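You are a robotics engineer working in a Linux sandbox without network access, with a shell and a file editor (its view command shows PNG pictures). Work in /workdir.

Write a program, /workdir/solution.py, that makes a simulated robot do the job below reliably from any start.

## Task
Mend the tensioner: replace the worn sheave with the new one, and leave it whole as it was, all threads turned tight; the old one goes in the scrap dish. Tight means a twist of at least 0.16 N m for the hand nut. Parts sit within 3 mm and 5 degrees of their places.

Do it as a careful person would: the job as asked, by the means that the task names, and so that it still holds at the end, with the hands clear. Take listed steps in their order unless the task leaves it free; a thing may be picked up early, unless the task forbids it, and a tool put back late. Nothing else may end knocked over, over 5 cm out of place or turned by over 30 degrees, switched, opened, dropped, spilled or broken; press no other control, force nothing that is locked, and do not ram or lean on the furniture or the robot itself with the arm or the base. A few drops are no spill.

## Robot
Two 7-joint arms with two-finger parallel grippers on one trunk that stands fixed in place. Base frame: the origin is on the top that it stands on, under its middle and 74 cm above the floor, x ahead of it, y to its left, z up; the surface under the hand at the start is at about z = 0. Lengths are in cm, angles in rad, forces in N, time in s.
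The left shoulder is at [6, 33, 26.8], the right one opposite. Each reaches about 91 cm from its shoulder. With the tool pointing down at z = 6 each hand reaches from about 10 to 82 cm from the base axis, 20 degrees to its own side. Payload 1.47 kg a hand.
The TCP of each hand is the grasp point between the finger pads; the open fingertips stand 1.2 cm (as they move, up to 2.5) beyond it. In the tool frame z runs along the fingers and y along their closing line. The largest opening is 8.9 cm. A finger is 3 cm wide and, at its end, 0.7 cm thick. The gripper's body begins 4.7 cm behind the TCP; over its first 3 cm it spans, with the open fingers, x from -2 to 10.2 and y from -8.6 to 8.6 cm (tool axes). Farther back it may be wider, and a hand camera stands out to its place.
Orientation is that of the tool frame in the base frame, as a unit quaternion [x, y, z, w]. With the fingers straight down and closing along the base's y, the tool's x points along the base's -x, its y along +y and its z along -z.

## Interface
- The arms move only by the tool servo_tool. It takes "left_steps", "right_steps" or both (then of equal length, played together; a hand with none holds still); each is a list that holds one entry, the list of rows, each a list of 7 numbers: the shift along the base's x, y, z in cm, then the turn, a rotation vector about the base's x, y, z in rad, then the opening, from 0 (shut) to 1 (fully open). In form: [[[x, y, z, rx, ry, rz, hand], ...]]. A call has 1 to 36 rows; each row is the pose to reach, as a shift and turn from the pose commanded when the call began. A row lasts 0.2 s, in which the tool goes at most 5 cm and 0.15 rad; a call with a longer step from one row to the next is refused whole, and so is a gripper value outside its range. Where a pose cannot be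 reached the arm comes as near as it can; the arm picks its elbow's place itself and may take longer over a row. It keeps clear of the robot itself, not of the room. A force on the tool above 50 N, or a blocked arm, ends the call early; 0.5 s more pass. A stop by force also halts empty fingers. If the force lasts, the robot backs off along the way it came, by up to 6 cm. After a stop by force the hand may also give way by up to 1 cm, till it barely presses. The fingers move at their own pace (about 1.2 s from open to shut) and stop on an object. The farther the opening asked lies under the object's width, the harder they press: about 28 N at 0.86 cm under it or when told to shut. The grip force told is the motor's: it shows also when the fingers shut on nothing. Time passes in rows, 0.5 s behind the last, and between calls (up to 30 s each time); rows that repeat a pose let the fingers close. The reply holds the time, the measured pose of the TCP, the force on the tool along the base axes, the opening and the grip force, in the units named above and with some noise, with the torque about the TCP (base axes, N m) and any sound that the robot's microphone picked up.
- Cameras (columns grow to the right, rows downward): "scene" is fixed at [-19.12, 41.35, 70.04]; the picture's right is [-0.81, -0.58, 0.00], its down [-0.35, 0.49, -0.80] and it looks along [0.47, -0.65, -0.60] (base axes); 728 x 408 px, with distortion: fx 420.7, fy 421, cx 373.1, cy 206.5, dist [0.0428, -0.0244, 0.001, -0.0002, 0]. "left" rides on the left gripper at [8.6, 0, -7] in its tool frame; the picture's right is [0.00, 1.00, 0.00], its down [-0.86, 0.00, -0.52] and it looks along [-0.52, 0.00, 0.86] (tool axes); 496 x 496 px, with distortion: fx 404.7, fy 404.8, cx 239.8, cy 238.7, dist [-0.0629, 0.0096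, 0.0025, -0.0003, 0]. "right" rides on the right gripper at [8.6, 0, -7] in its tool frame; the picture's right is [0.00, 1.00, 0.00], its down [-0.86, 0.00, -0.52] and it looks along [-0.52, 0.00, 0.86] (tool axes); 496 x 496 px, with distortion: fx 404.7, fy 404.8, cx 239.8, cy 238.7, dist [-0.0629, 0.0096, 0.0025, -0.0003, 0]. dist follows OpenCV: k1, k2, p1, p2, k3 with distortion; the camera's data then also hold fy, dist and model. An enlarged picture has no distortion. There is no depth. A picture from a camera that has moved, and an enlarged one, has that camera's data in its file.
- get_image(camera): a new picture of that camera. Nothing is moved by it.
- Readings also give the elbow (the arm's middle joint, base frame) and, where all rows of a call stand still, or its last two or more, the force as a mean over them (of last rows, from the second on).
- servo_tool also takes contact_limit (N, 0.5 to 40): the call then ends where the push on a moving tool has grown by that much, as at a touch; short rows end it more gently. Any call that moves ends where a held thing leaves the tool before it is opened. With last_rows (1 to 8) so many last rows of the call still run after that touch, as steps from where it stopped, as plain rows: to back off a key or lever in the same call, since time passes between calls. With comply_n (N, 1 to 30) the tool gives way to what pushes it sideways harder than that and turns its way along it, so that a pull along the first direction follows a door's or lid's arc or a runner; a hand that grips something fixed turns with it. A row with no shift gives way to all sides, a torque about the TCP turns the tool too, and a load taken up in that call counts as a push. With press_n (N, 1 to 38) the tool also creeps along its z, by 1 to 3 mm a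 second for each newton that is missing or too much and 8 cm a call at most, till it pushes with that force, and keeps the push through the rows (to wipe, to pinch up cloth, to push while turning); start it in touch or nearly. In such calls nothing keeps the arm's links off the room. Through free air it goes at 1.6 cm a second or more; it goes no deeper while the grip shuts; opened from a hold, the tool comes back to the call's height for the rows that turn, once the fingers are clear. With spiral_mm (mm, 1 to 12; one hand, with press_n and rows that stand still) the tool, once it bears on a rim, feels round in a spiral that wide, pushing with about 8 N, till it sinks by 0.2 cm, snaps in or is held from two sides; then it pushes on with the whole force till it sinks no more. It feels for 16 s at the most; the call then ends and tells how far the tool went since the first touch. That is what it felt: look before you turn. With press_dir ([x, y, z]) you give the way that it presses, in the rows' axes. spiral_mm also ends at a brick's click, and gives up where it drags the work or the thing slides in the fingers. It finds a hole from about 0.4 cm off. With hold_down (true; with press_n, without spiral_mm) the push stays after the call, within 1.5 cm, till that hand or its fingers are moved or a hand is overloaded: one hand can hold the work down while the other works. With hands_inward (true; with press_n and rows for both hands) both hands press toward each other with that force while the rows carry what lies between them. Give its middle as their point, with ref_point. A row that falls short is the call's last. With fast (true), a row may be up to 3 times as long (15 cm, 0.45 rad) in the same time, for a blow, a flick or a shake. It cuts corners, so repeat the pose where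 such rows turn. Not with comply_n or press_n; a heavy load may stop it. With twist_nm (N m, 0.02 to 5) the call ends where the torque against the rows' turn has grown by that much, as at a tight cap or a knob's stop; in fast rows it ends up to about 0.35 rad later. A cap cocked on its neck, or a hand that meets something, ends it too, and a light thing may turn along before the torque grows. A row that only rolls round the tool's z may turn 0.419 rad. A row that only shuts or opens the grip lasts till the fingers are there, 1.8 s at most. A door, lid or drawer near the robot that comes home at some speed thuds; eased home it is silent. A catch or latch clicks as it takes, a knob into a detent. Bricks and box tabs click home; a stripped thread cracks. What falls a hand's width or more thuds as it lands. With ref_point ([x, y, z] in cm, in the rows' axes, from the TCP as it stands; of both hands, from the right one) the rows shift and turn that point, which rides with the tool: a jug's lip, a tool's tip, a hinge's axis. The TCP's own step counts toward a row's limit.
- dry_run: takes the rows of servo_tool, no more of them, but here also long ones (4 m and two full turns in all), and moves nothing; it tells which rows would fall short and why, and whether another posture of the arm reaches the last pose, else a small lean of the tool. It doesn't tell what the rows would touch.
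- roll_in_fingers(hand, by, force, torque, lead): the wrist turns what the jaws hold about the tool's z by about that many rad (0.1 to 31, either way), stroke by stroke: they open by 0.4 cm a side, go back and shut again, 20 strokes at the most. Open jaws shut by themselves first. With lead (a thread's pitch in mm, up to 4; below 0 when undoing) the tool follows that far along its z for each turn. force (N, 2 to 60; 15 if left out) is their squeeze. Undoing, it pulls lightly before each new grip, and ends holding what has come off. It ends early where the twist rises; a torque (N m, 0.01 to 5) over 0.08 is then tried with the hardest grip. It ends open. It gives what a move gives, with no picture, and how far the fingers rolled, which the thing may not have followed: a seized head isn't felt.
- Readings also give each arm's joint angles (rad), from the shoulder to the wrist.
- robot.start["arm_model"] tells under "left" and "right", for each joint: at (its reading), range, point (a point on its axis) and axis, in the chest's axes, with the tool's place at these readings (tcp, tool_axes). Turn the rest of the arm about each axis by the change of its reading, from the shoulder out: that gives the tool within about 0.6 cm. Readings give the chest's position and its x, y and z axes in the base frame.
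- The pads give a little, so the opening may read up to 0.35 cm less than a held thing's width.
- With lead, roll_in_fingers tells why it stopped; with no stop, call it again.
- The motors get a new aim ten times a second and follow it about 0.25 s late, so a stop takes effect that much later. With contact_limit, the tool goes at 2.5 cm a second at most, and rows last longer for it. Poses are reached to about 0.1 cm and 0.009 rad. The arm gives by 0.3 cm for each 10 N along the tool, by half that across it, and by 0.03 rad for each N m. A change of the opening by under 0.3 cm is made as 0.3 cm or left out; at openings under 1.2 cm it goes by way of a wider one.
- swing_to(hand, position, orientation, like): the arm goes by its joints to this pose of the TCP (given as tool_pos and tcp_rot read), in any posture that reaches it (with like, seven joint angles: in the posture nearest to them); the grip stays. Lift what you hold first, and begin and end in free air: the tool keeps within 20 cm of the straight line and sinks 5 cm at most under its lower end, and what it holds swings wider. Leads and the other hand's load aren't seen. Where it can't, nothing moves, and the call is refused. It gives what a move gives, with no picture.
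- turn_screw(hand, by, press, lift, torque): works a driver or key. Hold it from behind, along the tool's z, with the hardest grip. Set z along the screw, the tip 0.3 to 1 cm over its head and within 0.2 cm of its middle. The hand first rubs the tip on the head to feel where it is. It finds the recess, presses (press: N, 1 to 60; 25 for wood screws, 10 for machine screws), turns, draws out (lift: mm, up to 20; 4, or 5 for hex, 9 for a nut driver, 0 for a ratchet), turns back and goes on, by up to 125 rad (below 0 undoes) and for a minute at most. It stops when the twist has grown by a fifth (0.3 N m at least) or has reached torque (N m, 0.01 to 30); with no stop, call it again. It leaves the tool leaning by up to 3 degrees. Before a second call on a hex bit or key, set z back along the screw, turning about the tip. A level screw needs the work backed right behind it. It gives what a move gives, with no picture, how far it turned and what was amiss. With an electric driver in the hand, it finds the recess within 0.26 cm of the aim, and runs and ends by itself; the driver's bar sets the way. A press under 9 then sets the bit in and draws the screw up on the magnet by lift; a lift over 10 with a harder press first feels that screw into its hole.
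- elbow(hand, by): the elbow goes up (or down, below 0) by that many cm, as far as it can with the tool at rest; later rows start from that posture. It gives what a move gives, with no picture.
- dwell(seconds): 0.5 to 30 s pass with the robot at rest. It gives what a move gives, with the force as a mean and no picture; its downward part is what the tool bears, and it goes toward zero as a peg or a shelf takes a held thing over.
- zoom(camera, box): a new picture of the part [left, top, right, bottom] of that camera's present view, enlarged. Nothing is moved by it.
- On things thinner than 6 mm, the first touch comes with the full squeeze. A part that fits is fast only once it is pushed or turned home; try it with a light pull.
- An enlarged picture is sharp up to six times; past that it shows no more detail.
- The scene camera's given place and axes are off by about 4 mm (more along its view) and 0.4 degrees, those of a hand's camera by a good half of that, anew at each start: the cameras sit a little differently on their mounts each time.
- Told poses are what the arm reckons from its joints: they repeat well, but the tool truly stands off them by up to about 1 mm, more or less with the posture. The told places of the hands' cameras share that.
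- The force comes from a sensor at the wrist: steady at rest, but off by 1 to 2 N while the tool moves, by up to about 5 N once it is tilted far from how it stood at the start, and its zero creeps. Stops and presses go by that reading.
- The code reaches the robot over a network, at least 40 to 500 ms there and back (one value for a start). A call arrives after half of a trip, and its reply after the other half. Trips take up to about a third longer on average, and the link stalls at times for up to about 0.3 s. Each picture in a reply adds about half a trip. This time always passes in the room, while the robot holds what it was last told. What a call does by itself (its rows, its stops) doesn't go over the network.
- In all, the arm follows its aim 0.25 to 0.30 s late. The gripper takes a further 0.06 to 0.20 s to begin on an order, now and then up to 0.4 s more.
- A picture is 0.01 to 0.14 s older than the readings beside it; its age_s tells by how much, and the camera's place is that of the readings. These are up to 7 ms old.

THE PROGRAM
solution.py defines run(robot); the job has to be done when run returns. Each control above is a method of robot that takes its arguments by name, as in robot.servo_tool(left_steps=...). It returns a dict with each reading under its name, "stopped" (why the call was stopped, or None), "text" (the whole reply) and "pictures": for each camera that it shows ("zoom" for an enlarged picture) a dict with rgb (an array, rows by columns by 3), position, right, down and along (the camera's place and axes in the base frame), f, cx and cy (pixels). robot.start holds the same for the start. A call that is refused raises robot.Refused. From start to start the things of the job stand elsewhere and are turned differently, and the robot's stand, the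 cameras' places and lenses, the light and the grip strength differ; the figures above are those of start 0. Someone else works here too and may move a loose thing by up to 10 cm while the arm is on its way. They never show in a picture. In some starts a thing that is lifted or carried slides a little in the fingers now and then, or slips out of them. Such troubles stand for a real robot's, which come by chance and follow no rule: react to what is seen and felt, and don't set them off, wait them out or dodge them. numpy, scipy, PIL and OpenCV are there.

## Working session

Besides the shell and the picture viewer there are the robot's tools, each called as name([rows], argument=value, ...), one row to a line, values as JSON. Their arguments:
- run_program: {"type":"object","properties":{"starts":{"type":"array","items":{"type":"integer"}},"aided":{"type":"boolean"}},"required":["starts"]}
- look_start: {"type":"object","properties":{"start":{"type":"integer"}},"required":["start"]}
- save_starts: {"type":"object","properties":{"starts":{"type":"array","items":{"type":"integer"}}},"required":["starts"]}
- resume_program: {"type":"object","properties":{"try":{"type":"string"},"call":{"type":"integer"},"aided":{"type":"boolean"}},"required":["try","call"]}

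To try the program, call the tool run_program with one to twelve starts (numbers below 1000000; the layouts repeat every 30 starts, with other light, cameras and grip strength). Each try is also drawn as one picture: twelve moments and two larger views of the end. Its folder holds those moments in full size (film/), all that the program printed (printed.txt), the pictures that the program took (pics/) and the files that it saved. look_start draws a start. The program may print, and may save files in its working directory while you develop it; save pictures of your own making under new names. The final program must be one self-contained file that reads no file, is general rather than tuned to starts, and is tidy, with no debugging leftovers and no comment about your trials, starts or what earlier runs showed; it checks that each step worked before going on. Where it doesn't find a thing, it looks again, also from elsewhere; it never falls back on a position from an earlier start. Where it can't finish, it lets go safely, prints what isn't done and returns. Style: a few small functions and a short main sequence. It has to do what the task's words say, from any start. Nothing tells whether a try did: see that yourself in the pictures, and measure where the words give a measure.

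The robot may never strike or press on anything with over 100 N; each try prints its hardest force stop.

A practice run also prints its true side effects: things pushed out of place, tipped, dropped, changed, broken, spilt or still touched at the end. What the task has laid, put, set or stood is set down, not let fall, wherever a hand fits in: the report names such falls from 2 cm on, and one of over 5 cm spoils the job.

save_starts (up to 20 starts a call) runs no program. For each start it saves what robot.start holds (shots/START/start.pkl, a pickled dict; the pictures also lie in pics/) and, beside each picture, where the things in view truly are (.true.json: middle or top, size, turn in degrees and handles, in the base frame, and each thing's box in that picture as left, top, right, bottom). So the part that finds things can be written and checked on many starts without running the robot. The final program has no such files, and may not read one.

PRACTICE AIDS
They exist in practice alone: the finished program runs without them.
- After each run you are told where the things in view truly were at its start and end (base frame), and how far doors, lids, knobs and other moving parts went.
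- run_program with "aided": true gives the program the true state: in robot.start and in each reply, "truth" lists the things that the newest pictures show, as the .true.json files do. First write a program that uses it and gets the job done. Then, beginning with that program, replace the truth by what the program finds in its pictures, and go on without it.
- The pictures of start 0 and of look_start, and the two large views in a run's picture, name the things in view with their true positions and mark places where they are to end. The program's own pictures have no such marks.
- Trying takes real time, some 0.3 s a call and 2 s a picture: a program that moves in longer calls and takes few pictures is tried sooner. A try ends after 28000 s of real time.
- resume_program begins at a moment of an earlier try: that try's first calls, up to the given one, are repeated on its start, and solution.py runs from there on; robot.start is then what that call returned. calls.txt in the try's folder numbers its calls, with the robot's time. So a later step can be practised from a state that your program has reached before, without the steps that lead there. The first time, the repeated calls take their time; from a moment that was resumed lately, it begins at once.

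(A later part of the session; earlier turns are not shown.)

```bash
cd /workdir && cat src/e_job.py
```

```text
# ---------------------------------------------------------------- finding things

LOOKOUT = 42.5
STROKE = 2.3  # the wrist turns the nut this far to either side
TIPPING = 1.15  # the lean that takes a held cap past its balance
BACK_LEAN = -0.45  # puts the camera under the tool


def panorama(hand):
    """Pictures all round from where the hand is, taken by turning its wrist."""
    here, pictures = at_height(hand.point, LOOKOUT), []
    hand.opening = FULL_OPENING
    hand.go(here)
    for turn in np.copysign(1, hand.turn()) * np.linspace(2.7, -2.7, 8):
        hand.swing(here, turn)
        pictures.append(hand.picture(WHOLE))
    hand.swing(here, 0.0)
    if hand.table_colour is None:
        hand.table_colour = np.median([picture["rgb"][:200:4, ::4] for picture in pictures], (0, 1, 2))
    views = [View(picture, hand.table_colour, hand.mount_error) for picture in pictures]
    fingers = np.max([view.rgb for view in views], (0, 3)) < 0.5
    fingers[:len(fingers) // 2] = False  # a dark part right under the wrist also stays in its place in the pictures
    for view in views:
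        view.shown = ~ndimage.binary_dilation(fingers, iterations=3)
    return views


def survey(hands):
    views = [view for hand in hands for view in panorama(hand)]
    bench = Bench(views)
    for hand in hands:
        if bench.missing:
            hand.swing(at_height(hand.shoulder, LOOKOUT) + [42, 0, 0], 0.0)
            views += panorama(hand)
            bench = Bench(views)
    if bench.missing:
        raise Stuck("can't find the " + ", nor the ".join(bench.missing))
    return bench


def choose_home(hand, bench):
    """A place for the idle hand: up and out to its own side, as far as the table was seen to be free there."""
    places = at_height(hand.shoulder, LOOKOUT) + 29 * heading(hand.sign * np.linspace(0, 1.4, 8))
    return places[np.flatnonzero(np.r_[True, read(bench.room, places[1:]) > 7])[-1]]


def retire(hand, bench):
    if not hand.resting:
        hand.travel(bench, hand.home, 0.0, 0.0)
        hand.resting = True


def look_round(hand, bench, near):
    """Panoramas from over the free table: near this place first, then from elsewhere, then by the other hand."""
    for looker in (hand, hand.other):
        in_range = (np.abs(span(PLACES - looker.shoulder) - 42) < 13) & (PLACES[:, 0] > 18)
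        places = PLACES[in_range & (read(bench.room, PLACES) > 8)]
        for _ in range(2):
            if len(places):
                lookout = places[span(places - near).argmin()]
                places = places[span(places - lookout) > 20]
                retire(looker.other, bench)
                looker.travel(bench, at_height(lookout, LOOKOUT), 0.0, 0.0)
                yield panorama(looker)


def seek(hand, bench, part):
    for views in look_round(hand, bench, part.place):
        bench.find(views, part)
        if not part.lost:
            return
    raise Stuck(f"can't find the {part.kind.name}")


def seek_dish(hand, bench):
    for views in look_round(hand, bench, bench.dish):
        place = find_dish(views)
        LOG("dish", place)
        if place is not None:
            bench.dish = place
            return
    raise Stuck("can't find the scrap dish")


def calibrate(hand, bench):
    """Looks at the cap from all sides: what turns with the hand is its camera's error, the rest is the axle."""
    cap, over = at_height(bench.axle, STACK[-1][1]), at_height(bench.axle, HIGH)
    hand.travel(bench, over, -2.0, 0.0)
    terms, found = [], []
    for turn in (-2.0, 0.0, 2.0, 1.0, -1.0):
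        hand.swing(over, turn)
        view = hand.look()
        pose = view.measure(CAP, cap, 0.0, 2.0)
        if pose is not None:
            terms.append(np.hstack([np.eye(2), -hand.rotation.as_matrix()[:2, :2]]))
            found.append(pose[:2])
        if len(found) == 3:
            solved = np.linalg.lstsq(np.vstack(terms), np.concatenate(found), rcond=None)[0]
            LOG("calibrate", solved, np.vstack(terms) @ solved - np.concatenate(found))
            bench.axle = at_height(solved, 0.0)
            hand.mount_error = view.axes @ hand.rotation.apply([*solved[2:], 0])
            return
    raise Stuck("can't make out the cap")


# ---------------------------------------------------------------- choosing hands and places

def spots(bench, kind, hand, tilt):
    """The places on the bare table with room for such a part, with the hand's turn at each and a merit."""
    places = PLACES[(span(PLACES - hand.shoulder) < 72) & (span(PLACES) > 24)]
    places = places[bench.room_at(places) > max(kind.radius + 1.5, 4.0)]
    usual = np.clip(hand.usual_turn + np.linspace(-0.8, 0.8, 5), TURNS[0], TURNS[-1])
    turns = SIDEWAYS if tilt > 1 else usual if tilt == kind.tilt else TURNS[::2]
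    turns, _, merit = hand.best_turns(bench, places + kind.grip * UP, tilt, turns)
    awkward = np.maximum(np.abs(span(places - hand.shoulder) - 49) - 12, 0)
    hemmed = np.maximum(16 - read(bench.to_tall, places), 0)
    return places, turns, merit - 0.12 * awkward - 0.08 * hemmed - 0.03 * span(places - bench.axle)


def free_spot(bench, kind, hand, tilt, for_other):
    """A good place and turn to lay the held part, with a low way to it, if need be within the other hand's reach."""
    places, turns, merit = spots(bench, kind, hand, tilt)
    if for_other:
        merit += hand.other.best_turns(bench, places + kind.grip * UP, kind.tilt)[2] - 0.04 * np.abs(places[:, 1])

    def worth(spot):
        return merit[spot] - 0.05 * hand.clear_arc(bench, places[spot], turns[spot], tilt)[0][:, 2].mean()

    best = max(np.argsort(-merit)[:150:6], key=worth)
    LOG("spot", kind.name, places[best], turns[best], merit[best], merit.max())
    return places[best], turns[best]


def choose_worker(hands, bench):
    """The hand that works best at the axle, leaning away from the guard post, and has room to lay parts."""
    merits = []
    low, high = (np.tile(at_height(bench.axle, z), (31, 1)) for z in (6.0, HIGH))
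    for hand in hands:
        turns = wrap(bench.post + np.pi + np.linspace(-1.5, 1.5, 31) - hand.inward(bench.axle))
        leaning = np.minimum(hand.ease(bench, low, turns, LEAN), hand.ease(bench, high, turns, LEAN))
        merit = np.minimum(leaning, 2.0) - 0.4 * np.abs(turns)
        hand.usual_turn = turns[merit.argmax()]
        upright = hand.ease(bench, high, np.linspace(-STROKE, STROKE, 31), 0.0).min()
        room = np.sort(spots(bench, SHEAVE, hand, LEAN)[2])[-150:].mean()
        merits.append(merit.max() + 2 * min(upright, 2.0) + room)
        LOG("worker", hand.side, hand.usual_turn, leaning[merit.argmax()], merit.max(), upright, room, merits[-1])
    worker = hands[np.argmax(merits)]
    worker.other.usual_turn = 0.0
    return worker


def suits(hand, bench, kind, place):
    """Whether this hand, not the other, is to handle such a part at this place."""
    own, others = (each.best_turn(bench, kind, place)[1] for each in (hand, hand.other))
    LOG("suits", hand.side, place, own, others)
    return own > 1 or own > others - 1


# ---------------------------------------------------------------- taking and laying

def grasp(hand, part):
    """Comes down from just over a part and shuts on it."""
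    grip = part.place + part.kind.grip * UP
    hand.go(grip, step=0.25, contact_limit=4)
    LOG("grasp", hand.point - grip, hand.force, hand.reply["stopped"])
    if hand.point[2] < grip[2] + 0.3:
        hand.set_opening(part.kind.width - 1.2)
    LOG("shut", hand.width, hand.point - grip, hand.force)
    if not hand.holds(part.kind):
        let_go(hand, part)
        raise Retry(f"the fingers missed the {part.kind.name}")
    hand.grip, hand.sounds = hand.point[2] - part.place[2], ""


def let_go(hand, part):
    hand.load = None
    hand.set_opening(part.kind.width + 1.2)
    hand.rise(3.0, 1.0)


def turns_for(hand, part):
    """The turns at which the fingers fit a part."""
    if part.kind is not LINK:
        return TURNS
    turns = wrap(part.yaw + np.array([0, np.pi]) - hand.inward(part.place))
    return turns[np.abs(turns) < 2.6]


def take_up(hand, bench, part):
    """Picks a part up from the table, once a close look has found it right under the hand and the right way up."""
    kind = part.kind
    for _ in range(6):
        hand.opening = kind.width + 1.6
        turn = hand.best_turn(bench, kind, part.place, turns_for(hand, part))[0]
        hand.travel(bench, part.place + (kind.grip + 3.2) * UP, turn, kind.tilt)
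        view = hand.look()
        place, way = lie_of_cap(view, part.place) if kind is CAP else (part.place, UP)
        if way[2] < 1:
            tip_over(hand, bench, part, place, way)
            continue
        pose = view.measure(kind, part.place, hand.azimuth + np.pi, 2.0)
        if pose is None:
            break
        error = span(pose[:3] - part.place) + (kind is LINK) * 10 * abs(wrap(pose[3] - hand.azimuth - np.pi))
        part.place, part.yaw, part.strayed = pose[:3], pose[3], False
        if error < 0.6:
            return pick(hand, bench, part)
    part.lost = True
    raise Retry(f"the {kind.name} isn't where it was")


def pick(hand, bench, part):
    part.lost = True
    grasp(hand, part)
    hand.load, part.lost = part, False
    bench.loose.remove(part)


def tip_over(hand, bench, cap, place, way):
    """Gives a fallen cap a quarter turn: the tool takes it upright and sets it down leaning far over."""
    turn = hand.turn()
    if way[2] == 0:
        turn = wrap(bearing(-way) - hand.inward(place))
        if abs(turn) > 2.5 or hand.ease(bench, place[None], turn, 0.0)[0] < 0:
            turn = wrap(turn + np.pi)
    LOG("tip over", place, way, turn)
    cap.place = place - 0.7 * heading(hand.inward(place) + turn)
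    hand.travel(bench, cap.place + 3.2 * UP, turn, 0.0)
    pick(hand, bench, cap)
    park(hand, bench, cap, TIPPING)


def untried(turns, tried):
    return np.abs(np.sin(turns[:, None] - tried)).min(1, initial=1) > 0.4


def approach(hand, bench, part):
    """The turn and tilt that best get at a strayed part, other than those that have been tried."""
    turns = turns_for(hand, part)
    fresh = untried(turns, part.tried)
    turns = turns[fresh] if fresh.any() else turns
    choices = []
    for tilt in (BACK_LEAN, 0.0, LEAN, 0.9):
        turn, _, merit = hand.best_turns(bench, part.place[None] + part.kind.grip * UP, tilt, turns)
        choices.append((merit[0] - 0.7 * (tilt != part.kind.tilt), turn[0], tilt))
    LOG("approach", np.array(choices).ravel())
    return max(choices)[1:]


def feel_for(hand, bench, part, tilt):
    """Goes down round a part till the fingers touch what it lies on, and moves it to the free table."""
    hand.go(at_height(hand.point, part.place[2] - 2), step=0.2, contact_limit=3)
    LOG("felt", hand.point, hand.force)
    part.place = hand.point + (0.15 - part.kind.grip) * UP
    pick(hand, bench, part)
    if hand.rise(2.0, 0.3, contact_limit=12):
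        part.lost = True
        leave(hand, bench, part, part.place[2])
        raise Retry(f"the {part.kind.name} is caught")
    park(hand, bench, part, tilt)


def rim_grip(hand, bench, sheave):
    """The point, turn and tilt at which to take a sheave by its rim, off its middle; leaning back if there is room."""
    tilts = np.repeat([BACK_LEAN, 0.0, -BACK_LEAN], len(TURNS))
    azimuths = hand.inward(sheave.place) + np.tile(TURNS, 3)
    points = sheave.place + np.copysign(2.9, tilts)[:, None] * heading(azimuths)
    turns = azimuths - hand.inward(points)
    ease = hand.ease(bench, points, turns, tilts, spread=2.2)
    merit = np.minimum(ease, 3) - 0.6 * np.abs(turns) + 4 * ((tilts < 0) & (ease > 0.7))
    best = np.argmax(merit + 3 * untried(turns, sheave.tried[:-1]))
    sheave.tried[-1] = turns[best]
    LOG("rim grip", points[best], turns[best], tilts[best], ease[best])
    return points[best], turns[best], tilts[best]


def turn_over(hand, bench, sheave):
    """Stands an upturned sheave on its rim, past its balance, so that it tips hub up; or moves it to more room."""
    point, turn, tilt = rim_grip(hand, bench, sheave)
    hand.opening, held = FULL_OPENING, Part(UPTURNED, sheave.place)
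    hand.travel(bench, point + 3 * UP, turn, tilt, contact_limit=6)
    hand.go(point - 0.95 * UP, step=0.2, contact_limit=4)  # wide open, the fingers are shorter
    LOG("rim", hand.point, hand.force)
    hand.set_opening(UPTURNED.width - 1.2)
    LOG("rim shut", hand.width, hand.force)
    if not hand.holds(UPTURNED):
        return let_go(hand, held)
    hand.load, hand.grip = held, UPTURNED.grip if tilt < 0 else hand.point[2]
    park(hand, bench, held, UPTURNED.tilt if tilt < 0 else tilt)
    bench.loose.remove(held)
    sheave.place, sheave.tried = held.place, []


def lie_of(hand, part):
    """How a strayed part under the hand lies: its kind, and its pose, or None if it can't be made out."""
    view, readings = hand.look(WHOLE if part.kind.radius > 4 else NEAR), []
    for kind in (SHEAVE, UPTURNED) if part.kind is SHEAVE else (part.kind,):
        for lift in (0.0, 1.0):
            pose = view.measure(kind, part.place + lift * UP, hand.azimuth + np.pi, 2.0)
            lie = (part.kind, None) if pose is None else (kind, pose + np.r_[view.excess, 0])
            readings.append((view.match - 0.1 * (kind is UPTURNED), lie))
    return max(readings, key=lambda reading: reading[0])[1]


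def rescue(hand, bench, part):
    """Picks up a strayed part: as usual if it lies flat and free, or else by way of a better place."""
    turn, tilt = approach(hand, bench, part)
    plain = tilt == part.kind.tilt and part.place[2] == 0 and not part.tried
    part.tried.append(turn)
    hand.opening, part.lost = part.kind.width + 1.4, True
    hand.travel(bench, part.place + (part.kind.radius + 5) * UP, turn, tilt, contact_limit=6)
    hand.go(part.place + (part.kind.grip + 3.2) * UP, step=0.4, contact_limit=3)
    kind, pose = lie_of(hand, part)
    if kind is UPTURNED:
        part.place = at_height(pose, 0.0)
        turn_over(hand, bench, part)
        raise Retry("the sheave lay hub down")
    if not (plain and (kind is CAP or pose is not None and abs(pose[2]) < 0.5)):
        if pose is not None:
            rotation = attitude(pose[3] + np.pi, tilt) if kind is LINK else hand.rotation
            hand.go(at_height(pose, hand.point[2]), rotation, 0.5, contact_limit=6)
        feel_for(hand, bench, part, tilt)
    take_up(hand, bench, part)


def lower(hand, bench, place, turn, tilt):
    """Lowers the held part till it touches. Gives whether that was at this place's height."""
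    hand.travel(bench, place + (hand.grip + LOW) * UP, turn, tilt)
    touched = hand.go(place + (hand.grip - 0.7) * UP, step=0.15, contact_limit=3)
    LOG("laid", hand.foot - place, hand.force, hand.width, touched)
    if not touched:
        raise Retry("there is nothing to lay it on")
    return hand.foot[2] < place[2] + (2.0 if hand.load.strayed else 0.9)


def leave(hand, bench, part, z):
    part.place, part.yaw, part.strayed = at_height(hand.point, z), hand.azimuth + np.pi, False
    bench.loose.add(part)
    let_go(hand, part)


def park(hand, bench, part, tilt=None, for_other=False):
    """Sets the held part down on the table; at a second place if something is in the way at the first."""
    tilt = hand.tilt if tilt is None else tilt
    for _ in range(2):
        place, turn = free_spot(bench, part.kind, hand, tilt, for_other)
        bench.shunned.append(place)
        part.lost = not lower(hand, bench, place, turn, tilt)
        if not part.lost:
            bench.shunned.pop()
            break
    leave(hand, bench, part, 0.0)


def hand_over(hand, bench, part):
    park(hand, bench, part, for_other=True)


def in_dish(view, part):
    """Whether the dish's red shows all round a sheave."""
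    masks = np.dstack([tinted(RED)(view), view.shown]).astype(np.float32)
    red, shown = np.nansum(view.round_about(masks, part.place + UP, 5.5), 0)
    LOG("in dish", red, shown)
    return red > 0.6 * shown


def scrap(hand, bench, part):
    """Sets the held sheave in the dish, by way of the table and the other hand if that is out of reach."""
    floor = at_height(bench.dish, DISH_FLOOR)
    if not suits(hand, bench, SHEAVE, floor):
        hand_over(hand, bench, part)
        return carry(hand.other, bench, part, scrap)
    if lower(hand, bench, floor, hand.best_turn(bench, SHEAVE, floor)[0], LEAN):
        leave(hand, bench, part, DISH_FLOOR)
        hand.rise(12.0, 3.0)
        if in_dish(hand.look(WHOLE), part):
            return
    else:
        park(hand, bench, part)
    seek_dish(hand, bench)
    raise Retry("the scrap dish isn't where it was")


def put_aside(hand, bench, part):
    (scrap if part.worn else park)(hand, bench, part)


# ---------------------------------------------------------------- work at the axle

def spin(hand, turns, **options):
    """Turns the gripped nut in long strokes of the wrist; turns above 0 undo it. Ends with the fingers open."""
    left, end = abs(turns) * 2 * np.pi, np.copysign(STROKE, turns)
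    while True:
        stroke = min(abs(end - hand.turn()), left)
        stopped = hand.roll(np.copysign(stroke, turns), PITCH, **options)
        LOG("stroke", stroke, hand.foot, hand.force, hand.reading("wrist_torque"), hand.reading("joint angles")[6])
        hand.set_opening(NUT.width + 0.8)
        left -= stroke
        if stopped or left < 1:
            return hand.roll(hand.usual_turn - hand.turn())
        hand.roll(-end - hand.turn())
        hand.set_opening(NUT.width - 0.9)


def unscrew(hand, nut):
    spin(hand, THREAD / PITCH + 0.5)
    for _ in range(5):
        hand.go(nut.seat + (THREAD + NUT.grip - 0.15) * UP, attitude(hand.azimuth, 0.0), 0.2)
        hand.roll_in_fingers(-4 * np.pi)
        LOG("unscrew", hand.point, hand.width)
        if hand.holds(NUT):
            return
    raise Stuck("the nut doesn't come off")


def tighten(hand, nut):
    hand.load = None
    spin(hand, 0.8 - THREAD / PITCH, twist_nm=0.12)
    for _ in range(4):
        hand.go(nut.seat + (NUT.grip + 0.3) * UP, attitude(hand.azimuth, 0.0), 0.2)
        stopped = hand.roll_in_fingers(4 * np.pi, torque=TORQUE)
        LOG("screw", hand.point, hand.width)
        if stopped:
            break
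    let_go(hand, nut)
    pose = hand.look().measure(NUT, nut.seat, 0.0, 1.0)
    if "torque" not in str(stopped) or pose is None or span(pose[:3] - nut.seat) > 0.3:
        raise Retry("the nut isn't down and tight")


def press_home(hand, cap):
    """Pushes the cap with the shut finger tips till it snaps on."""
    let_go(hand, cap)
    hand.set_opening(0.0)
    hand.go(cap.seat + (CAP.height - 0.3) * UP, step=0.15, contact_limit=4)
    for _ in range(12):
        if "snap" in hand.sounds or hand.force[2] > 38:
            break
        hand.rise(-0.3, 0.1)
        LOG("press", hand.point, hand.force)
    hand.rise(4.0, 0.5)
    if "snap" not in hand.sounds:
        raise Retry("the cap didn't snap on")


def axle_turn(hand, bench, part):
    return wrap(bench.post + np.pi - hand.inward(part.seat)) if part.kind is LINK else hand.usual_turn


def look_on_axle(hand, bench, part):
    """A view of the topmost part and its pose. One that has fallen may be caught at the stud's foot."""
    kind, places, options = part.kind, [part.seat] * 3, {}
    if part.lost:
        places[0], options = at_height(part.seat, max(part.seat[2], STUD_FOOT)), {"contact_limit": 6}
    for place, aside in zip(places, (0.0, 0.25, -0.25)):
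        hand.travel(bench, place + (kind.grip + 2.5) * UP, axle_turn(hand, bench, part) + aside, kind.tilt, **options)
        view = hand.look()
        pose = view.measure(kind, place, bench.post, 0.45)
        if pose is not None and (place is part.seat or abs(view.excess[2]) < 0.6):
            return view, pose
    part.lost = True
    raise Retry(f"the {kind.name} isn't on the axle")


def inspect(hand, bench, part):
    """Measures the topmost part from just above, and sees whether it is the worn sheave."""
    kind, (view, pose) = part.kind, look_on_axle(hand, bench, part)
    if kind is LINK:
        bench.post = pose[3]
        part.seat = at_height(bench.axle, part.seat[2]) + POST_GAP / 2 * heading(bench.post)
        hand.go(at_height(part.seat, hand.point[2]), attitude(bench.post + np.pi, 0.0))
    if kind is SHEAVE:
        bench.hubs.append(pose[:3])
        hand.mount_error = hand.mount_error - view.axes @ view.excess
        redness = np.nanpercentile(view.round_about(view.rgb, pose[:3] + 0.9 * UP, 4.05)[:, 0], 70)
        LOG("colour", redness)
        bench.sound_red = max(bench.sound_red, redness)
        part.worn = part.worn or not part.lost and redness < 0.78 * bench.sound_red
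    part.place, part.lost = pose[:3] if kind.tilt else part.seat, False


def take_off(hand, bench, part):
    """Lifts the topmost part off the axle."""
    kind = part.kind
    hand.opening, bench.top = kind.width + 1.2, part.seat[2] + kind.height
    inspect(hand, bench, part)
    grasp(hand, part)
    if kind is NUT:
        unscrew(hand, part)
    hand.load = part
    if kind is CAP:
        hand.rise(1.8, 0.1)
    if hand.rise(STUD_TOP + 0.8 - hand.foot[2], 0.3, contact_limit=15):
        let_go(hand, part)
        raise Retry(f"the {kind.name} catches on the axle")
    LOG("lifted", hand.foot, hand.force, hand.width)
    part.mounted, bench.top = False, part.seat[2]


def pose_in_hand(hand, part):
    """The held part's pose. If it seems to have slid it is to be taken afresh, but not twice running."""
    view, gripped = hand.look(), np.r_[hand.foot, hand.azimuth + np.pi]
    pose = view.measure(part.kind, gripped[:3], gripped[3], 0.0)
    as_gripped = pose is not None and abs(view.excess[2]) < 0.45
    part.doubted = not as_gripped and not part.doubted
    if part.doubted:
        raise Retry(f"the {part.kind.name} has slid in the fingers")
    return pose if as_gripped else gripped


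def slide_down(hand, part, z):
    """Lowers the held part along the axle to this height, feeling for the way where it catches."""
    for _ in range(3):
        hand.go(at_height(hand.point, z + hand.grip - 0.7), step=0.2, contact_limit=6)
        LOG("lower", hand.foot, hand.force, hand.reply["stopped"])
        if hand.foot[2] < z + 0.4:
            return
        hand.rows([np.zeros(6)] * 3, press_n=5, spiral_mm=3, press_dir=[0, 0, -1])
        LOG("spiral", hand.foot, hand.force)
    raise Retry(f"the {part.kind.name} doesn't go down the axle")


def put_on(hand, bench, part):
    """Brings the held part to its seat and makes it fast."""
    kind = part.kind
    if kind.tilt:
        part.seat = at_height(np.median(bench.hubs, 0), part.seat[2])
    hand.travel(bench, at_height(part.seat, STUD_TOP + 1.2 + hand.grip), axle_turn(hand, bench, part), kind.tilt)
    pose = pose_in_hand(hand, part)
    righting = Rotation.from_rotvec((kind is LINK) * (bench.post - pose[3]) * UP)
    over = at_height(part.seat, STUD_TOP + 0.3) + righting.apply(hand.point - pose[:3])
    hand.go(over, righting * hand.rotation, 0.25)
    slide_down(hand, part, part.seat[2] + THREAD * (kind is NUT))
    part.mounted, bench.top = True, part.seat[2] + kind.height
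    {NUT: tighten, CAP: press_home}.get(kind, let_go)(hand, part)


# ---------------------------------------------------------------- the job

def withdraw(hand, bench):
    """Goes up gently: a little, or clear of the stud where the hand is at the axle."""
    at_axle = span(hand.point - bench.axle) < 4
    hand.rise(max(at_axle * (STUD_TOP + 1.2 - hand.foot[2]), 1.0), 0.5, contact_limit=15)


def recover(hand, bench, part):
    """After trouble: notes where a part that got away is to be looked for, and frees the hand."""
    slipped = hand.load and hand.empty
    if slipped or part.lost and part.mounted:
        part.mounted, part.lost, part.tried = slipped and span(hand.point - part.seat) < 5, True, []
        if not part.mounted:
            part.place, bench.top = at_height(hand.point, 0.0), part.seat[2]
            bench.loose.add(part)
        let_go(hand, hand.load or part)
    withdraw(hand, bench)


def carry(hand, bench, part, deliver):
    """Gets a part and delivers it, starting afresh whenever that goes wrong."""
    for attempt in range(14):
        try:
            if attempt:
                recover(hand, bench, part)
            if hand.load:
                park(hand, bench, hand.load)
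            if part.lost and not part.mounted:
                seek(hand, bench, part)
            if not part.mounted and not suits(hand, bench, part.kind, part.place):
                carry(hand.other, bench, part, hand_over)
            retire(hand.other, bench)
            (take_off if part.mounted else rescue if part.strayed else take_up)(hand, bench, part)
            return deliver(hand, bench, part)
        except Retry as trouble:
            print(f"Trying again: {trouble}.")
            LOG("RETRY", str(trouble), hand.point)
    raise Stuck(f"the {part.kind.name} can't be brought to its place")


def strip(hand, bench):
    """Takes parts off till the worn sheave is in the dish. Gives them in the order in which they came off."""
    parts = []
    for kind, z in reversed(STACK):
        seat = at_height(bench.axle, z) + (kind is LINK) * POST_GAP / 2 * heading(bench.post)
        parts.append(Part(kind, seat, seat, mounted=True))
        carry(hand, bench, parts[-1], put_aside)
        if parts[-1].worn:
            return parts
    raise Stuck("no sheave looks worn")


def mend(hands, bench):
    spare = Part(SHEAVE, bench.spare)
    bench.loose.add(spare)
    for hand in hands:
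        hand.home = choose_home(hand, bench)
    hand = choose_worker(hands, bench)
    retire(hand.other, bench)
    calibrate(hand, bench)
    *kept, worn = strip(hand, bench)
    spare.seat = worn.seat
    for part in [spare, *reversed(kept)]:
        carry(hand, bench, part, put_on)
    retire(hand, bench)


def give_up(hands, bench):
    """Sets down what is held, takes the hands clear as far as that can be done, and tells what is left."""
    for hand in hands:
        try:
            if hand.load:
                withdraw(hand, bench)
                park(hand, bench, hand.load)
            retire(hand, bench)
        except (Retry, hand.robot.Refused) as trouble:
            print(f"The {hand.side} hand isn't clear: {trouble}.")
    left = sorted(part.kind.name for part in bench.loose if not part.worn)
    if left:
        print(f"Still to go on the axle: {', '.join(left)}.")


def run(robot):
    hands, bench = [Hand(robot, "left"), Hand(robot, "right")], None
    hands[0].other, hands[1].other = hands[::-1]
    try:
        bench = survey(hands)
        mend(hands, bench)
        print("The tensioner is mended and the worn sheave is in the scrap dish.")
    except (Stuck, Retry, robot.Refused) as trouble:
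        print(f"Not done, the tensioner isn't mended: {trouble}.")
        if bench:
            give_up(hands, bench)
```

```bash
cd /workdir && cat w6.py; echo ------; cat x10.py; echo ------; cat sub.py; echo -----; cat src/z_dev.py; echo ----; cat final.sh build.sh; ls runs | tail -20
```

```text
import glob,re
exec(open('solution.py').read())
from tp import tape,pic
LOG=lambda *a,**k:None
out=[]
for f in sorted(glob.glob('runs/03[07]*/log.txt')+glob.glob('runs/02[5-8]*/log.txt')+['runs/036_start13/log.txt']):
    L=[]
    for l in open(f):
        m=re.match(r'\[(\d+) .*measure nut \[\s*(\S+)\s+(\S+)\s+(\S+).*?\] ([\d.]+) off',l)
        if m and float(m[4])<3 and float(m[5])>0.7 and int(m[1]) not in [x[0] for x in L]: L.append((int(m[1]),float(m[2]),float(m[3])))
    if not L: continue
    t=tape(f[5:-8]); z=[n for n in range(1,60) if t[n]['_name']=='zoom'][:8]
    table=np.median([pic(t,n)['rgb'][:200:4,::4] for n in z],(0,1,2))
    for n,x,y in L:
        v=View(pic(t,n),table,np.zeros(3)); pose=v.measure(NUT,np.array([x,y,0.]),0,2.0)
        if pose is None: continue
        d=[np.nanmean(v.round_about(v.log,pose[:3]+h*UP,0.35)) for h in (1.2,1.4,1.6,1.8,2.0,2.2)]
        print(f[5:-8],n,np.array(d),round(d[3]-d[1],2), round(v.axes[2,2],2))
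------

# ---- fault injection: opens the fingers near the axle
_INJ = {'d': None, 'bench': None}
_rows = Hand.rows
def _truth(hand, name):
    out = {}
    for cam, box in (('scene', [0, 0, 728, 408]), (hand.side, WHOLE)):
        t = hand.robot.zoom(camera=cam, box=box).get('truth') or []
        for x in (t['things'] if isinstance(t, dict) else t):
            if name in x['name'] and 'centre' in x: out[x['name'] + str(x['centre'])] = x
    for t in out.values():
        if span(np.array(t['centre']) - _INJ['bench'].axle) > 0.6 or t['centre'][2] > 10:
            print('   TRUTH', t['name'], t['centre'], 'tilt', t['tilt'], 'yaw', t['yaw'], 'dist', round(float(span(np.array(t['centre']) - _INJ['bench'].axle)), 1), file=_DEV['f'], flush=True)
def rows(self, rows, **options):
    if self.load and _INJ['d'] and not options and len(rows) > 2:
        d = span(self.point + np.vstack([np.zeros(3), np.array(rows)[:, :3]]) - _INJ['bench'].axle) - _INJ['d']
        cross = np.flatnonzero(d[1:] * d[:-1] <= 0)
        if len(cross):
            k = cross[0]; D = _INJ['d']; _INJ['d'] = None
            steps = [[*map(float, row), (self.opening if i < k - 1 else self.load.kind.width + 0.6) / FULL_OPENING] for i, row in enumerate(rows[:k + 4])]
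            self.reply = self.robot.servo_tool(**{f"{self.side}_steps": [steps]})
            LOG('INJECT', self.load.kind.name, 'at', D, 'inward' if d[0] > 0 else 'outward', 'z', self.foot[2], 'top', _INJ['bench'].top)
            self.robot.dwell(seconds=3)
            _truth(self, self.load.kind.name)
            return _rows(self, [np.zeros(6)])
    return _rows(self, rows, **options)
Hand.rows = rows
def _run(robot):
    rng = np.random.default_rng(int(abs(sum(robot.start['left_tool_pos'])) * 1000))
    hands = [Hand(robot, "left"), Hand(robot, "right")]
    hands[0].other, hands[1].other = hands[::-1]
    bench = _INJ['bench'] = survey(hands)
    spare = Part(SHEAVE, bench.spare)
    bench.loose.add(spare)
    for hand in hands:
        hand.home = choose_home(hand, bench)
    hand = choose_worker(hands, bench)
    retire(hand.other, bench)
    calibrate(hand, bench)
    PLAN = [0, 7] if hand.side == 'left' and bench.axle[0] < 45 else [0, 0, 0, 5, 1, 5]
    for (kind, z), n in zip(reversed(STACK), PLAN):
        seat = at_height(bench.axle, z) + (kind is LINK) * POST_GAP / 2 * heading(bench.post)
        part = Part(kind, seat, seat, mounted=True)
        try:
            for i in range(max(n, 1)):
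                if _DEV['clock'] > 1250: return
                _INJ['d'] = rng.uniform(1.5, 12) if n else None
                carry(hand, bench, part, put_on if i % 2 else put_aside)
                LOG('DONE', kind.name)
        except Stuck as e:
            LOG('STUCK', str(e))
            for h in hands: h.load = None
            _truth(hand, kind.name)
            if part.mounted: return
------
def sub(p,a,b):
    s=open(p).read(); assert s.count(a)==1,(p,a,s.count(a)); open(p,'w').write(s.replace(a,b))
A,B,C,D,E=['src/'+x for x in ('a_head.py','b_view.py','c_map.py','d_hand.py','e_job.py')]
-----


# ======== development only
import pickle, os, time, traceback, json
from PIL import Image
np.set_printoptions(precision=2, suppress=True, linewidth=220)
_DEV = {'n': 0, 'ims': [], 'f': None, 'clock': 0, 't0': time.time()}
def LOG(*a, view=None, item=None):
    a = [round(float(x), 2) if isinstance(x, (float, np.floating)) else (x[:70] if isinstance(x, str) else x) for x in a]
    print(f"[{_DEV['n']} {_DEV['clock']:.0f}s {time.time()-_DEV['t0']:.0f}r]", *a, file=_DEV['f'], flush=True)
    if view is not None:
        im = (view.rgb * 110).clip(0, 255).astype(np.uint8); size = 260
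        q = view.project(view.trace(*item)[0]); c = (q.min(0) + q.max(0)) / 2; h = max(np.ptp(q, axis=0).max() * .7, 20)
        k = size / (2 * h); M = np.array([[k, 0, size / 2 - k * c[0]], [0, k, size / 2 - k * c[1]]])
        im = cv2.warpAffine(im, M, (size, size), flags=cv2.INTER_CUBIC)
        for x in q:
            x = M @ np.r_[x, 1]
            if np.abs(x).max() < 1e4: cv2.circle(im, (int(x[0] * 16), int(x[1] * 16)), 14, (0, 255, 0), -1, cv2.LINE_AA, 4)
        cv2.putText(im, f"{_DEV['n']} {a[1]} {a[3]}", (3, 14), 0, .45, (255, 255, 255), 1)
        _DEV['ims'].append(im)
class _Tape:
    """records replies; replays those of an earlier try up to a call"""
    def __init__(s, robot, tape=None):
        s.robot, s.Refused, s.old, s.tape = robot, robot.Refused, tape or [], []
        s.start = s.old[0] if s.old else robot.start
        s.tape.append(s.pack(s.start))
    def pack(s, r):
        r = dict(r); r['pictures'] = {k: {**p, 'rgb': p['rgb'] if p['rgb'].ndim == 1 else cv2.imencode('.png', p['rgb'])[1].ravel()} for k, p in r.get('pictures', {}).items()}
        return r
    def __getattr__(s, name):
        def call(**k):
            _DEV['n'] += 1
            if _DEV['n'] < len(s.old):
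                r = dict(s.old[_DEV['n']]); assert r['_name'] == name, (name, r['_name'], _DEV['n'])
                r['pictures'] = {a: {**p, 'rgb': cv2.imdecode(p['rgb'], 1)} for a, p in r['pictures'].items()}
            else:
                r = getattr(s.robot, name)(**k); r['_name'] = name; r['_args'] = k
            s.tape.append(s.pack(r)); _DEV['clock'] = r.get('clock', _DEV['clock'])
            odd = [l for l in r['text'].split('\n') if not l.startswith(('left_', 'right_', 'chest', 'clock')) and 'allow a turn' not in l and 'as much as was asked' not in l]
            if odd and name != 'zoom': print(f"[{_DEV['n']}]   >>", ' | '.join(odd)[:260], file=_DEV['f'], flush=True)
            return r
        return call
_run = run
def run(robot):
    _DEV['f'] = open('log.txt', 'w')
    old = None
    if REPLAY: old = pickle.load(open(f'/workdir/{REPLAY[0]}/tape.pkl', 'rb'))[:REPLAY[1] + 1]
    t = _Tape(robot, old)
    try: _run(t)
    except Exception: traceback.print_exc(file=_DEV['f']); print('CRASH', traceback.format_exc()[-300:])
    _DEV['f'].flush()
    pickle.dump(t.tape, open('tape.pkl', 'wb'))
    ims = _DEV['ims']
    if ims:
        while len(ims) % 7: ims.append(ims[0] * 0)
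        Image.fromarray(np.vstack([np.hstack(ims[i:i + 7]) for i in range(0, len(ims), 7)])).save('fits.png')
----
#!/bin/bash
cat src/a_head.py src/b_view.py src/c_map.py src/d_hand.py src/e_job.py | grep -v '^ *LOG(' > solution.py
python3 -m py_compile solution.py && ! grep -n "LOG" solution.py; wc solution.py
#!/bin/bash
# build.sh [try call]  -> development solution.py
cat src/a_head.py src/b_view.py src/c_map.py src/d_hand.py src/e_job.py src/z_dev.py > solution.py
if [ -n "$1" ]; then echo "REPLAY = ('$1', $2)" >> solution.py; else echo "REPLAY = None" >> solution.py; fi
python3 -m py_compile solution.py
036_start13
036_start16
036_start19
036_start20
036_start23
036_start3
036_start5
036_start8
037_start121
037_start123
037_start124
037_start125
037_start127
037_start130
037_start133
037_start136
037_start139
037_start143
037_start146
037_start149
```

```bash
cd /workdir && cat sim.py; cat tp.py
```

```text
# kinematic dry run of the whole job with an IK model of the arms and a stubbed camera
import sys,types,pickle,copy,io
import ik
from ik import ARMS,logm
exec(open('solution.py').read())
SHUT={0.4:1.6,2.2:3.4,1.6:2.8,1.0:2.2,2.5:3.4}
class Refused(Exception): pass
DEV=[2]
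class Sim:
    Refused=Refused
    def __init__(s,seed=0):
        rng=np.random.default_rng(seed)
        s.q={k:np.array(ik.st['arm_model'][k]['at']) for k in ARMS}; s.w={k:8.9 for k in ARMS}; s.start=s.reply(); s.tr=[]; s.short=0; s.swings=0; s.devs=[]; s.elbows=0; s.hands={}; s.rows=0
    def reply(s,stopped=None,text=''):
        r={'stopped':stopped,'heard':'snap','text':text}
        for k,a in ARMS.items():
            p,R,*_=a.fk(s.q[k]); r.update({k+'_tool_pos':p,k+'_tcp_rot':Rotation.from_matrix(R).as_quat(),k+'_gripper_width':s.w[k],k+'_joint angles':s.q[k].copy(),k+'_contact_force':np.zeros(3),k+'_wrist_torque':np.zeros(3)})
        return r
    def servo_tool(s,contact_limit=None,**k):
        side='left' if 'left_steps' in k else 'right'; rows=np.array(k[side+'_steps'][0]); a=ARMS[side]; stopped=None
        if np.linalg.norm(np.diff(np.vstack([np.zeros(7),rows])[:,:3],axis=0),axis=1).max()>5: raise Refused('long row')
        o=round(rows[-1,6]*8.9,2); s.w[side]=SHUT.get(o,o); s.rows+=len(rows)
        if contact_limit in(3,6) and s.hands[side].load and rows[-1,2]<-0.8 and len(rows)<36: rows[:,2]=np.maximum(rows[:,2],rows[-1,2]+0.7); stopped='force'
        q=s.q[side]; p0,R0,*_=a.fk(q)
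        if contact_limit and len(rows)>6: rows=rows[np.unique(np.r_[np.arange(3,len(rows),4),len(rows)-1])]
        for r in rows:
            p,R=p0+r[:3],Rotation.from_rotvec(r[3:6]).as_matrix()@R0
            q=a.step(q,p,R,its=4); p1,R1,pts,_=a.fk(q)
            if np.linalg.norm(p1-p)>0.3: q=a.step(q,p,R,its=12); p1,R1,pts,_=a.fk(q)
            s.tr.append((side,q,pts,p1,R1,s.hands[side].load if s.hands else None))
            if np.linalg.norm(p1-p)>0.5 or np.linalg.norm(logm(R@R1.T))>0.03: s.short+=1; LOG('SHORT',side,q,p); s.q[side]=q; return s.reply(None,'out of reach')
        s.q[side]=q
        return s.reply(stopped)
    def swing_to(s,hand,position,orientation,like):
        a=ARMS[hand]; like=np.array(like); s.swings+=1; p,R=np.array(position),Rotation.from_quat(orientation).as_matrix()
        q=a.step(like,p,R,its=30) if abs(like-s.q[hand]).max()>1 else s.q[hand]
        for _ in range(12):
            p0,R0,pts,axs=a.fk(q); n=np.linalg.svd(np.vstack([np.cross(axs,(p0-pts)/100).T,0.3*axs.T]))[2][-1]
            q=a.step(np.clip(q+n*np.clip(0.7*n@(like-q),-.3,.3),*a.rng.T),p,R,its=3)
        q=a.step(q,p,R,its=6)
        P=np.array([a.fk(s.q[hand]+f*(q-s.q[hand]))[0] for f in np.linspace(0,1,9)])
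        dev=np.linalg.norm(P-p,axis=1).max(); sink=p[2]-P[:,2].min(); ld=s.hands[hand].load if s.hands else None
        s.devs.append((dev,sink,bool(ld)))
        if dev>DEV[0] and (p[2]<32 or sink>4): BAD.append(f'     SWING {hand} {ld.kind.name if ld else "-"} at {p.round()} dev {dev:.1f} sink {sink:.1f} {s.q[hand].round(1)} -> {q.round(1)}')
        LOG('SWING',hand,s.q[hand],q,dev,sink); s.q[hand]=q
        return s.reply()
    def elbow(s,hand,by):
        a=ARMS[hand]; q=s.q[hand]; p,R,pts,axs=a.fk(q); s.elbows+=1
        for _ in range(60):
            p0,R0,pts,axs=a.fk(q); J=np.vstack([np.cross(axs,(p0-pts)/100).T,0.3*axs.T]); n=np.linalg.svd(J)[2][-1]
            c=[a.step(np.clip(q+sg*0.1*n,*a.rng.T),p,R) for sg in(-1,1)]; z=[a.fk(x)[2][3,2] for x in c]
            if max(z)<pts[3,2]+0.25: break
            q=c[int(np.argmax(z))]
        LOG('ELBOW',hand,s.q[hand],q); s.q[hand]=q
        return s.reply()
    def roll_in_fingers(s,hand,by,**k):
        s.w[hand]=3.4 if by<0 else 4.2
        return s.reply('torque')
class FakeView:
    excess=np.zeros(3); axes=np.eye(3); rgb=np.ones((4,4,3),np.float32); shown=np.ones((4,4),bool)
    def measure(s,kind,place,yaw,reach): s.z=place[2]; return np.r_[place,wrap(yaw)*(kind is LINK)]
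    def round_about(s,image,place,radius):
        return np.ones((48,2)) if image.shape[2]==2 else np.full((48,3),0.9 if abs(place[2]-5.8)<.1 else 1.6)
Hand.look=lambda s,box=None: FakeView()
lie_of_cap=lambda view,place:(place,UP)
def seek(hand,bench,part): part.lost=False
import os; exec(os.environ.get('X',''))
B=pickle.load(open('tmp/benches.pkl','rb'))
_travel=Hand.travel; BAD=[]
def travel(s,bench,point,turn,tilt,**k):
    R=s.robot; i=len(R.tr); a=(s.point.round(),round(s.turn(),1),s.tilt,R.q[s.side].round(1)); ld=s.load.kind.name if s.load else '-'; sh=R.short
    try: _travel(s,bench,point,turn,tilt,**k)
    finally:
        if len(R.tr)>i:
            Q=np.array([t[1] for t in R.tr[i:]]); P=np.array([t[2] for t in R.tr[i:]])
            fore=P[:,3][:,None]+np.linspace(0,1,5)[:,None]*(P[:,4]-P[:,3])[:,None]
            tall=np.maximum(read(bench.to_tall,fore),fore[...,2]-27); tall[span(fore-P[:,:1])<22]=99
            pole=np.hypot(fore[...,0]-2,fore[...,1]).min()
            why=[f'{n}={v:.1f}' for n,v,b in(('elbow',P[:,3,2].min(),P[:,3,2].min()<30),('tall',tall.min(),tall.min()<6),('pole',pole,pole<8.5),('jmax',abs(Q[:,[0,2,4,6]]).max(),abs(Q[:,[0,2,4,6]]).max()>2.95),('j5',abs(Q[:,4]).max(),abs(Q[:,4]).max()>2.2),('short',R.short-sh,R.short>sh)) if b]
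            if why: BAD.append(f'     {s.side[0]} {ld:6s} {a[0]} {a[1]} {a[2]} -> {point.round()} {turn:.1f} {tilt} q {a[3]} -> {Q[-1].round(1)} '+' '.join(why))
Hand.travel=travel
def job(n,seed=0,verbose=False):
    BAD.clear(); _DEV['f']=sys.stdout if verbose else open('/dev/null','w')
    b=Bench.__new__(Bench); b.__dict__.update(copy.deepcopy(B[n])); b.loose=set(); R=Sim(seed); rng=np.random.default_rng(seed)
    if seed:
        ok=PLACES[(read(b.room,PLACES)>6)&(span(PLACES-b.spare)<12)]; b.spare=ok[rng.integers(len(ok))]; b.axle=b.axle+np.r_[rng.normal(0,.3,2),0]
    hands=[Hand(R,'left'),Hand(R,'right')]; hands[0].other,hands[1].other=hands[::-1]; R.hands={h.side:h for h in hands}
    for h in hands: h.swing(at_height(h.point,LOOKOUT),0.0)
    out=io.StringIO(); so=sys.stdout; res='ok'
    if not verbose: sys.stdout=out
    try: mend(hands,b)
    except (Stuck,Retry,Refused) as e: res='FAIL '+str(e)
    sys.stdout=so
    Q=np.array([t[1] for t in R.tr]); P=np.array([t[2] for t in R.tr])
    fore=P[:,3][:,None]+np.linspace(0,1,5)[:,None]*(P[:,4]-P[:,3])[:,None]
    tall=np.maximum(read(b.to_tall,fore),fore[...,2]-27); tall[span(fore-P[:,:1])<22]=99
    pole=np.hypot(fore[...,0]-2,fore[...,1])
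    low=np.array([t[3][2] for t in R.tr if t[5] is not None])
    flipped=np.mean(abs(Q[:,4])>2.0)
    return dict(n=n,res=res,worker=max(hands,key=lambda h:abs(h.usual_turn)).side[0],turn=round(sum(h.usual_turn for h in hands),2),retry=out.getvalue().count('Trying'),short=R.short,swings=R.swings,elbows=sum(d[2] for d in R.devs),flips=sum(d[0]>1.5 for d in R.devs),dev=max([0.]+[d[0] for d in R.devs]),j1=abs(Q[:,0]).max(),j3=abs(Q[:,2]).max(),j5=abs(Q[:,4]).max(),j6=Q[:,5].min(),j7=abs(Q[:,6]).max(),flip=flipped,elbow=P[:,3,2].min(),tall=tall.min(),pole=pole.min(),high=int((low>23).sum()),rows=R.rows,bad=len(BAD),more=''.join('\n'+x for x in BAD[:int(os.environ.get('N',0))]))
def show(r): print(' '.join(f'{k} {v:.2f}' if isinstance(v,float) and k not in('elbow','tall','pole') else f'{k} {v:.0f}' if isinstance(v,float) else f'{v}' if k in('n','res','worker','more') else f'{k} {v}' for k,v in r.items()),flush=True)
if __name__=='__main__':
    a=sys.argv[1:]
    if a and a[0]=='v': show(job(int(a[1]),int(a[2]) if a[2:] else 0,True))
    else:
        from multiprocessing import Pool
        with Pool(2) as p:
            rs=p.starmap(job,[(n,int(a[0]) if a else 0) for n in B if not a[1:] or str(n) in a[1:]])
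            for r in rs:
                if r['bad'] or r['res']!='ok' or os.environ.get('ALL'): show(r)
            print('TOTAL',{k:sum(r[k] for r in rs) for k in('retry','short','swings','elbows','flips','high','rows','bad')},'fail',sum(r['res']!='ok' for r in rs),'right',[r['n'] for r in rs if r['worker']=='r'])
import pickle, cv2, numpy as np
from PIL import Image
def tape(run):
    return pickle.load(open(f'runs/{run}/tape.pkl','rb'))
def pic(t,n,key='zoom'):
    p=dict(t[n]['pictures'][key]); p['rgb']=cv2.imdecode(p['rgb'],1); return p
```

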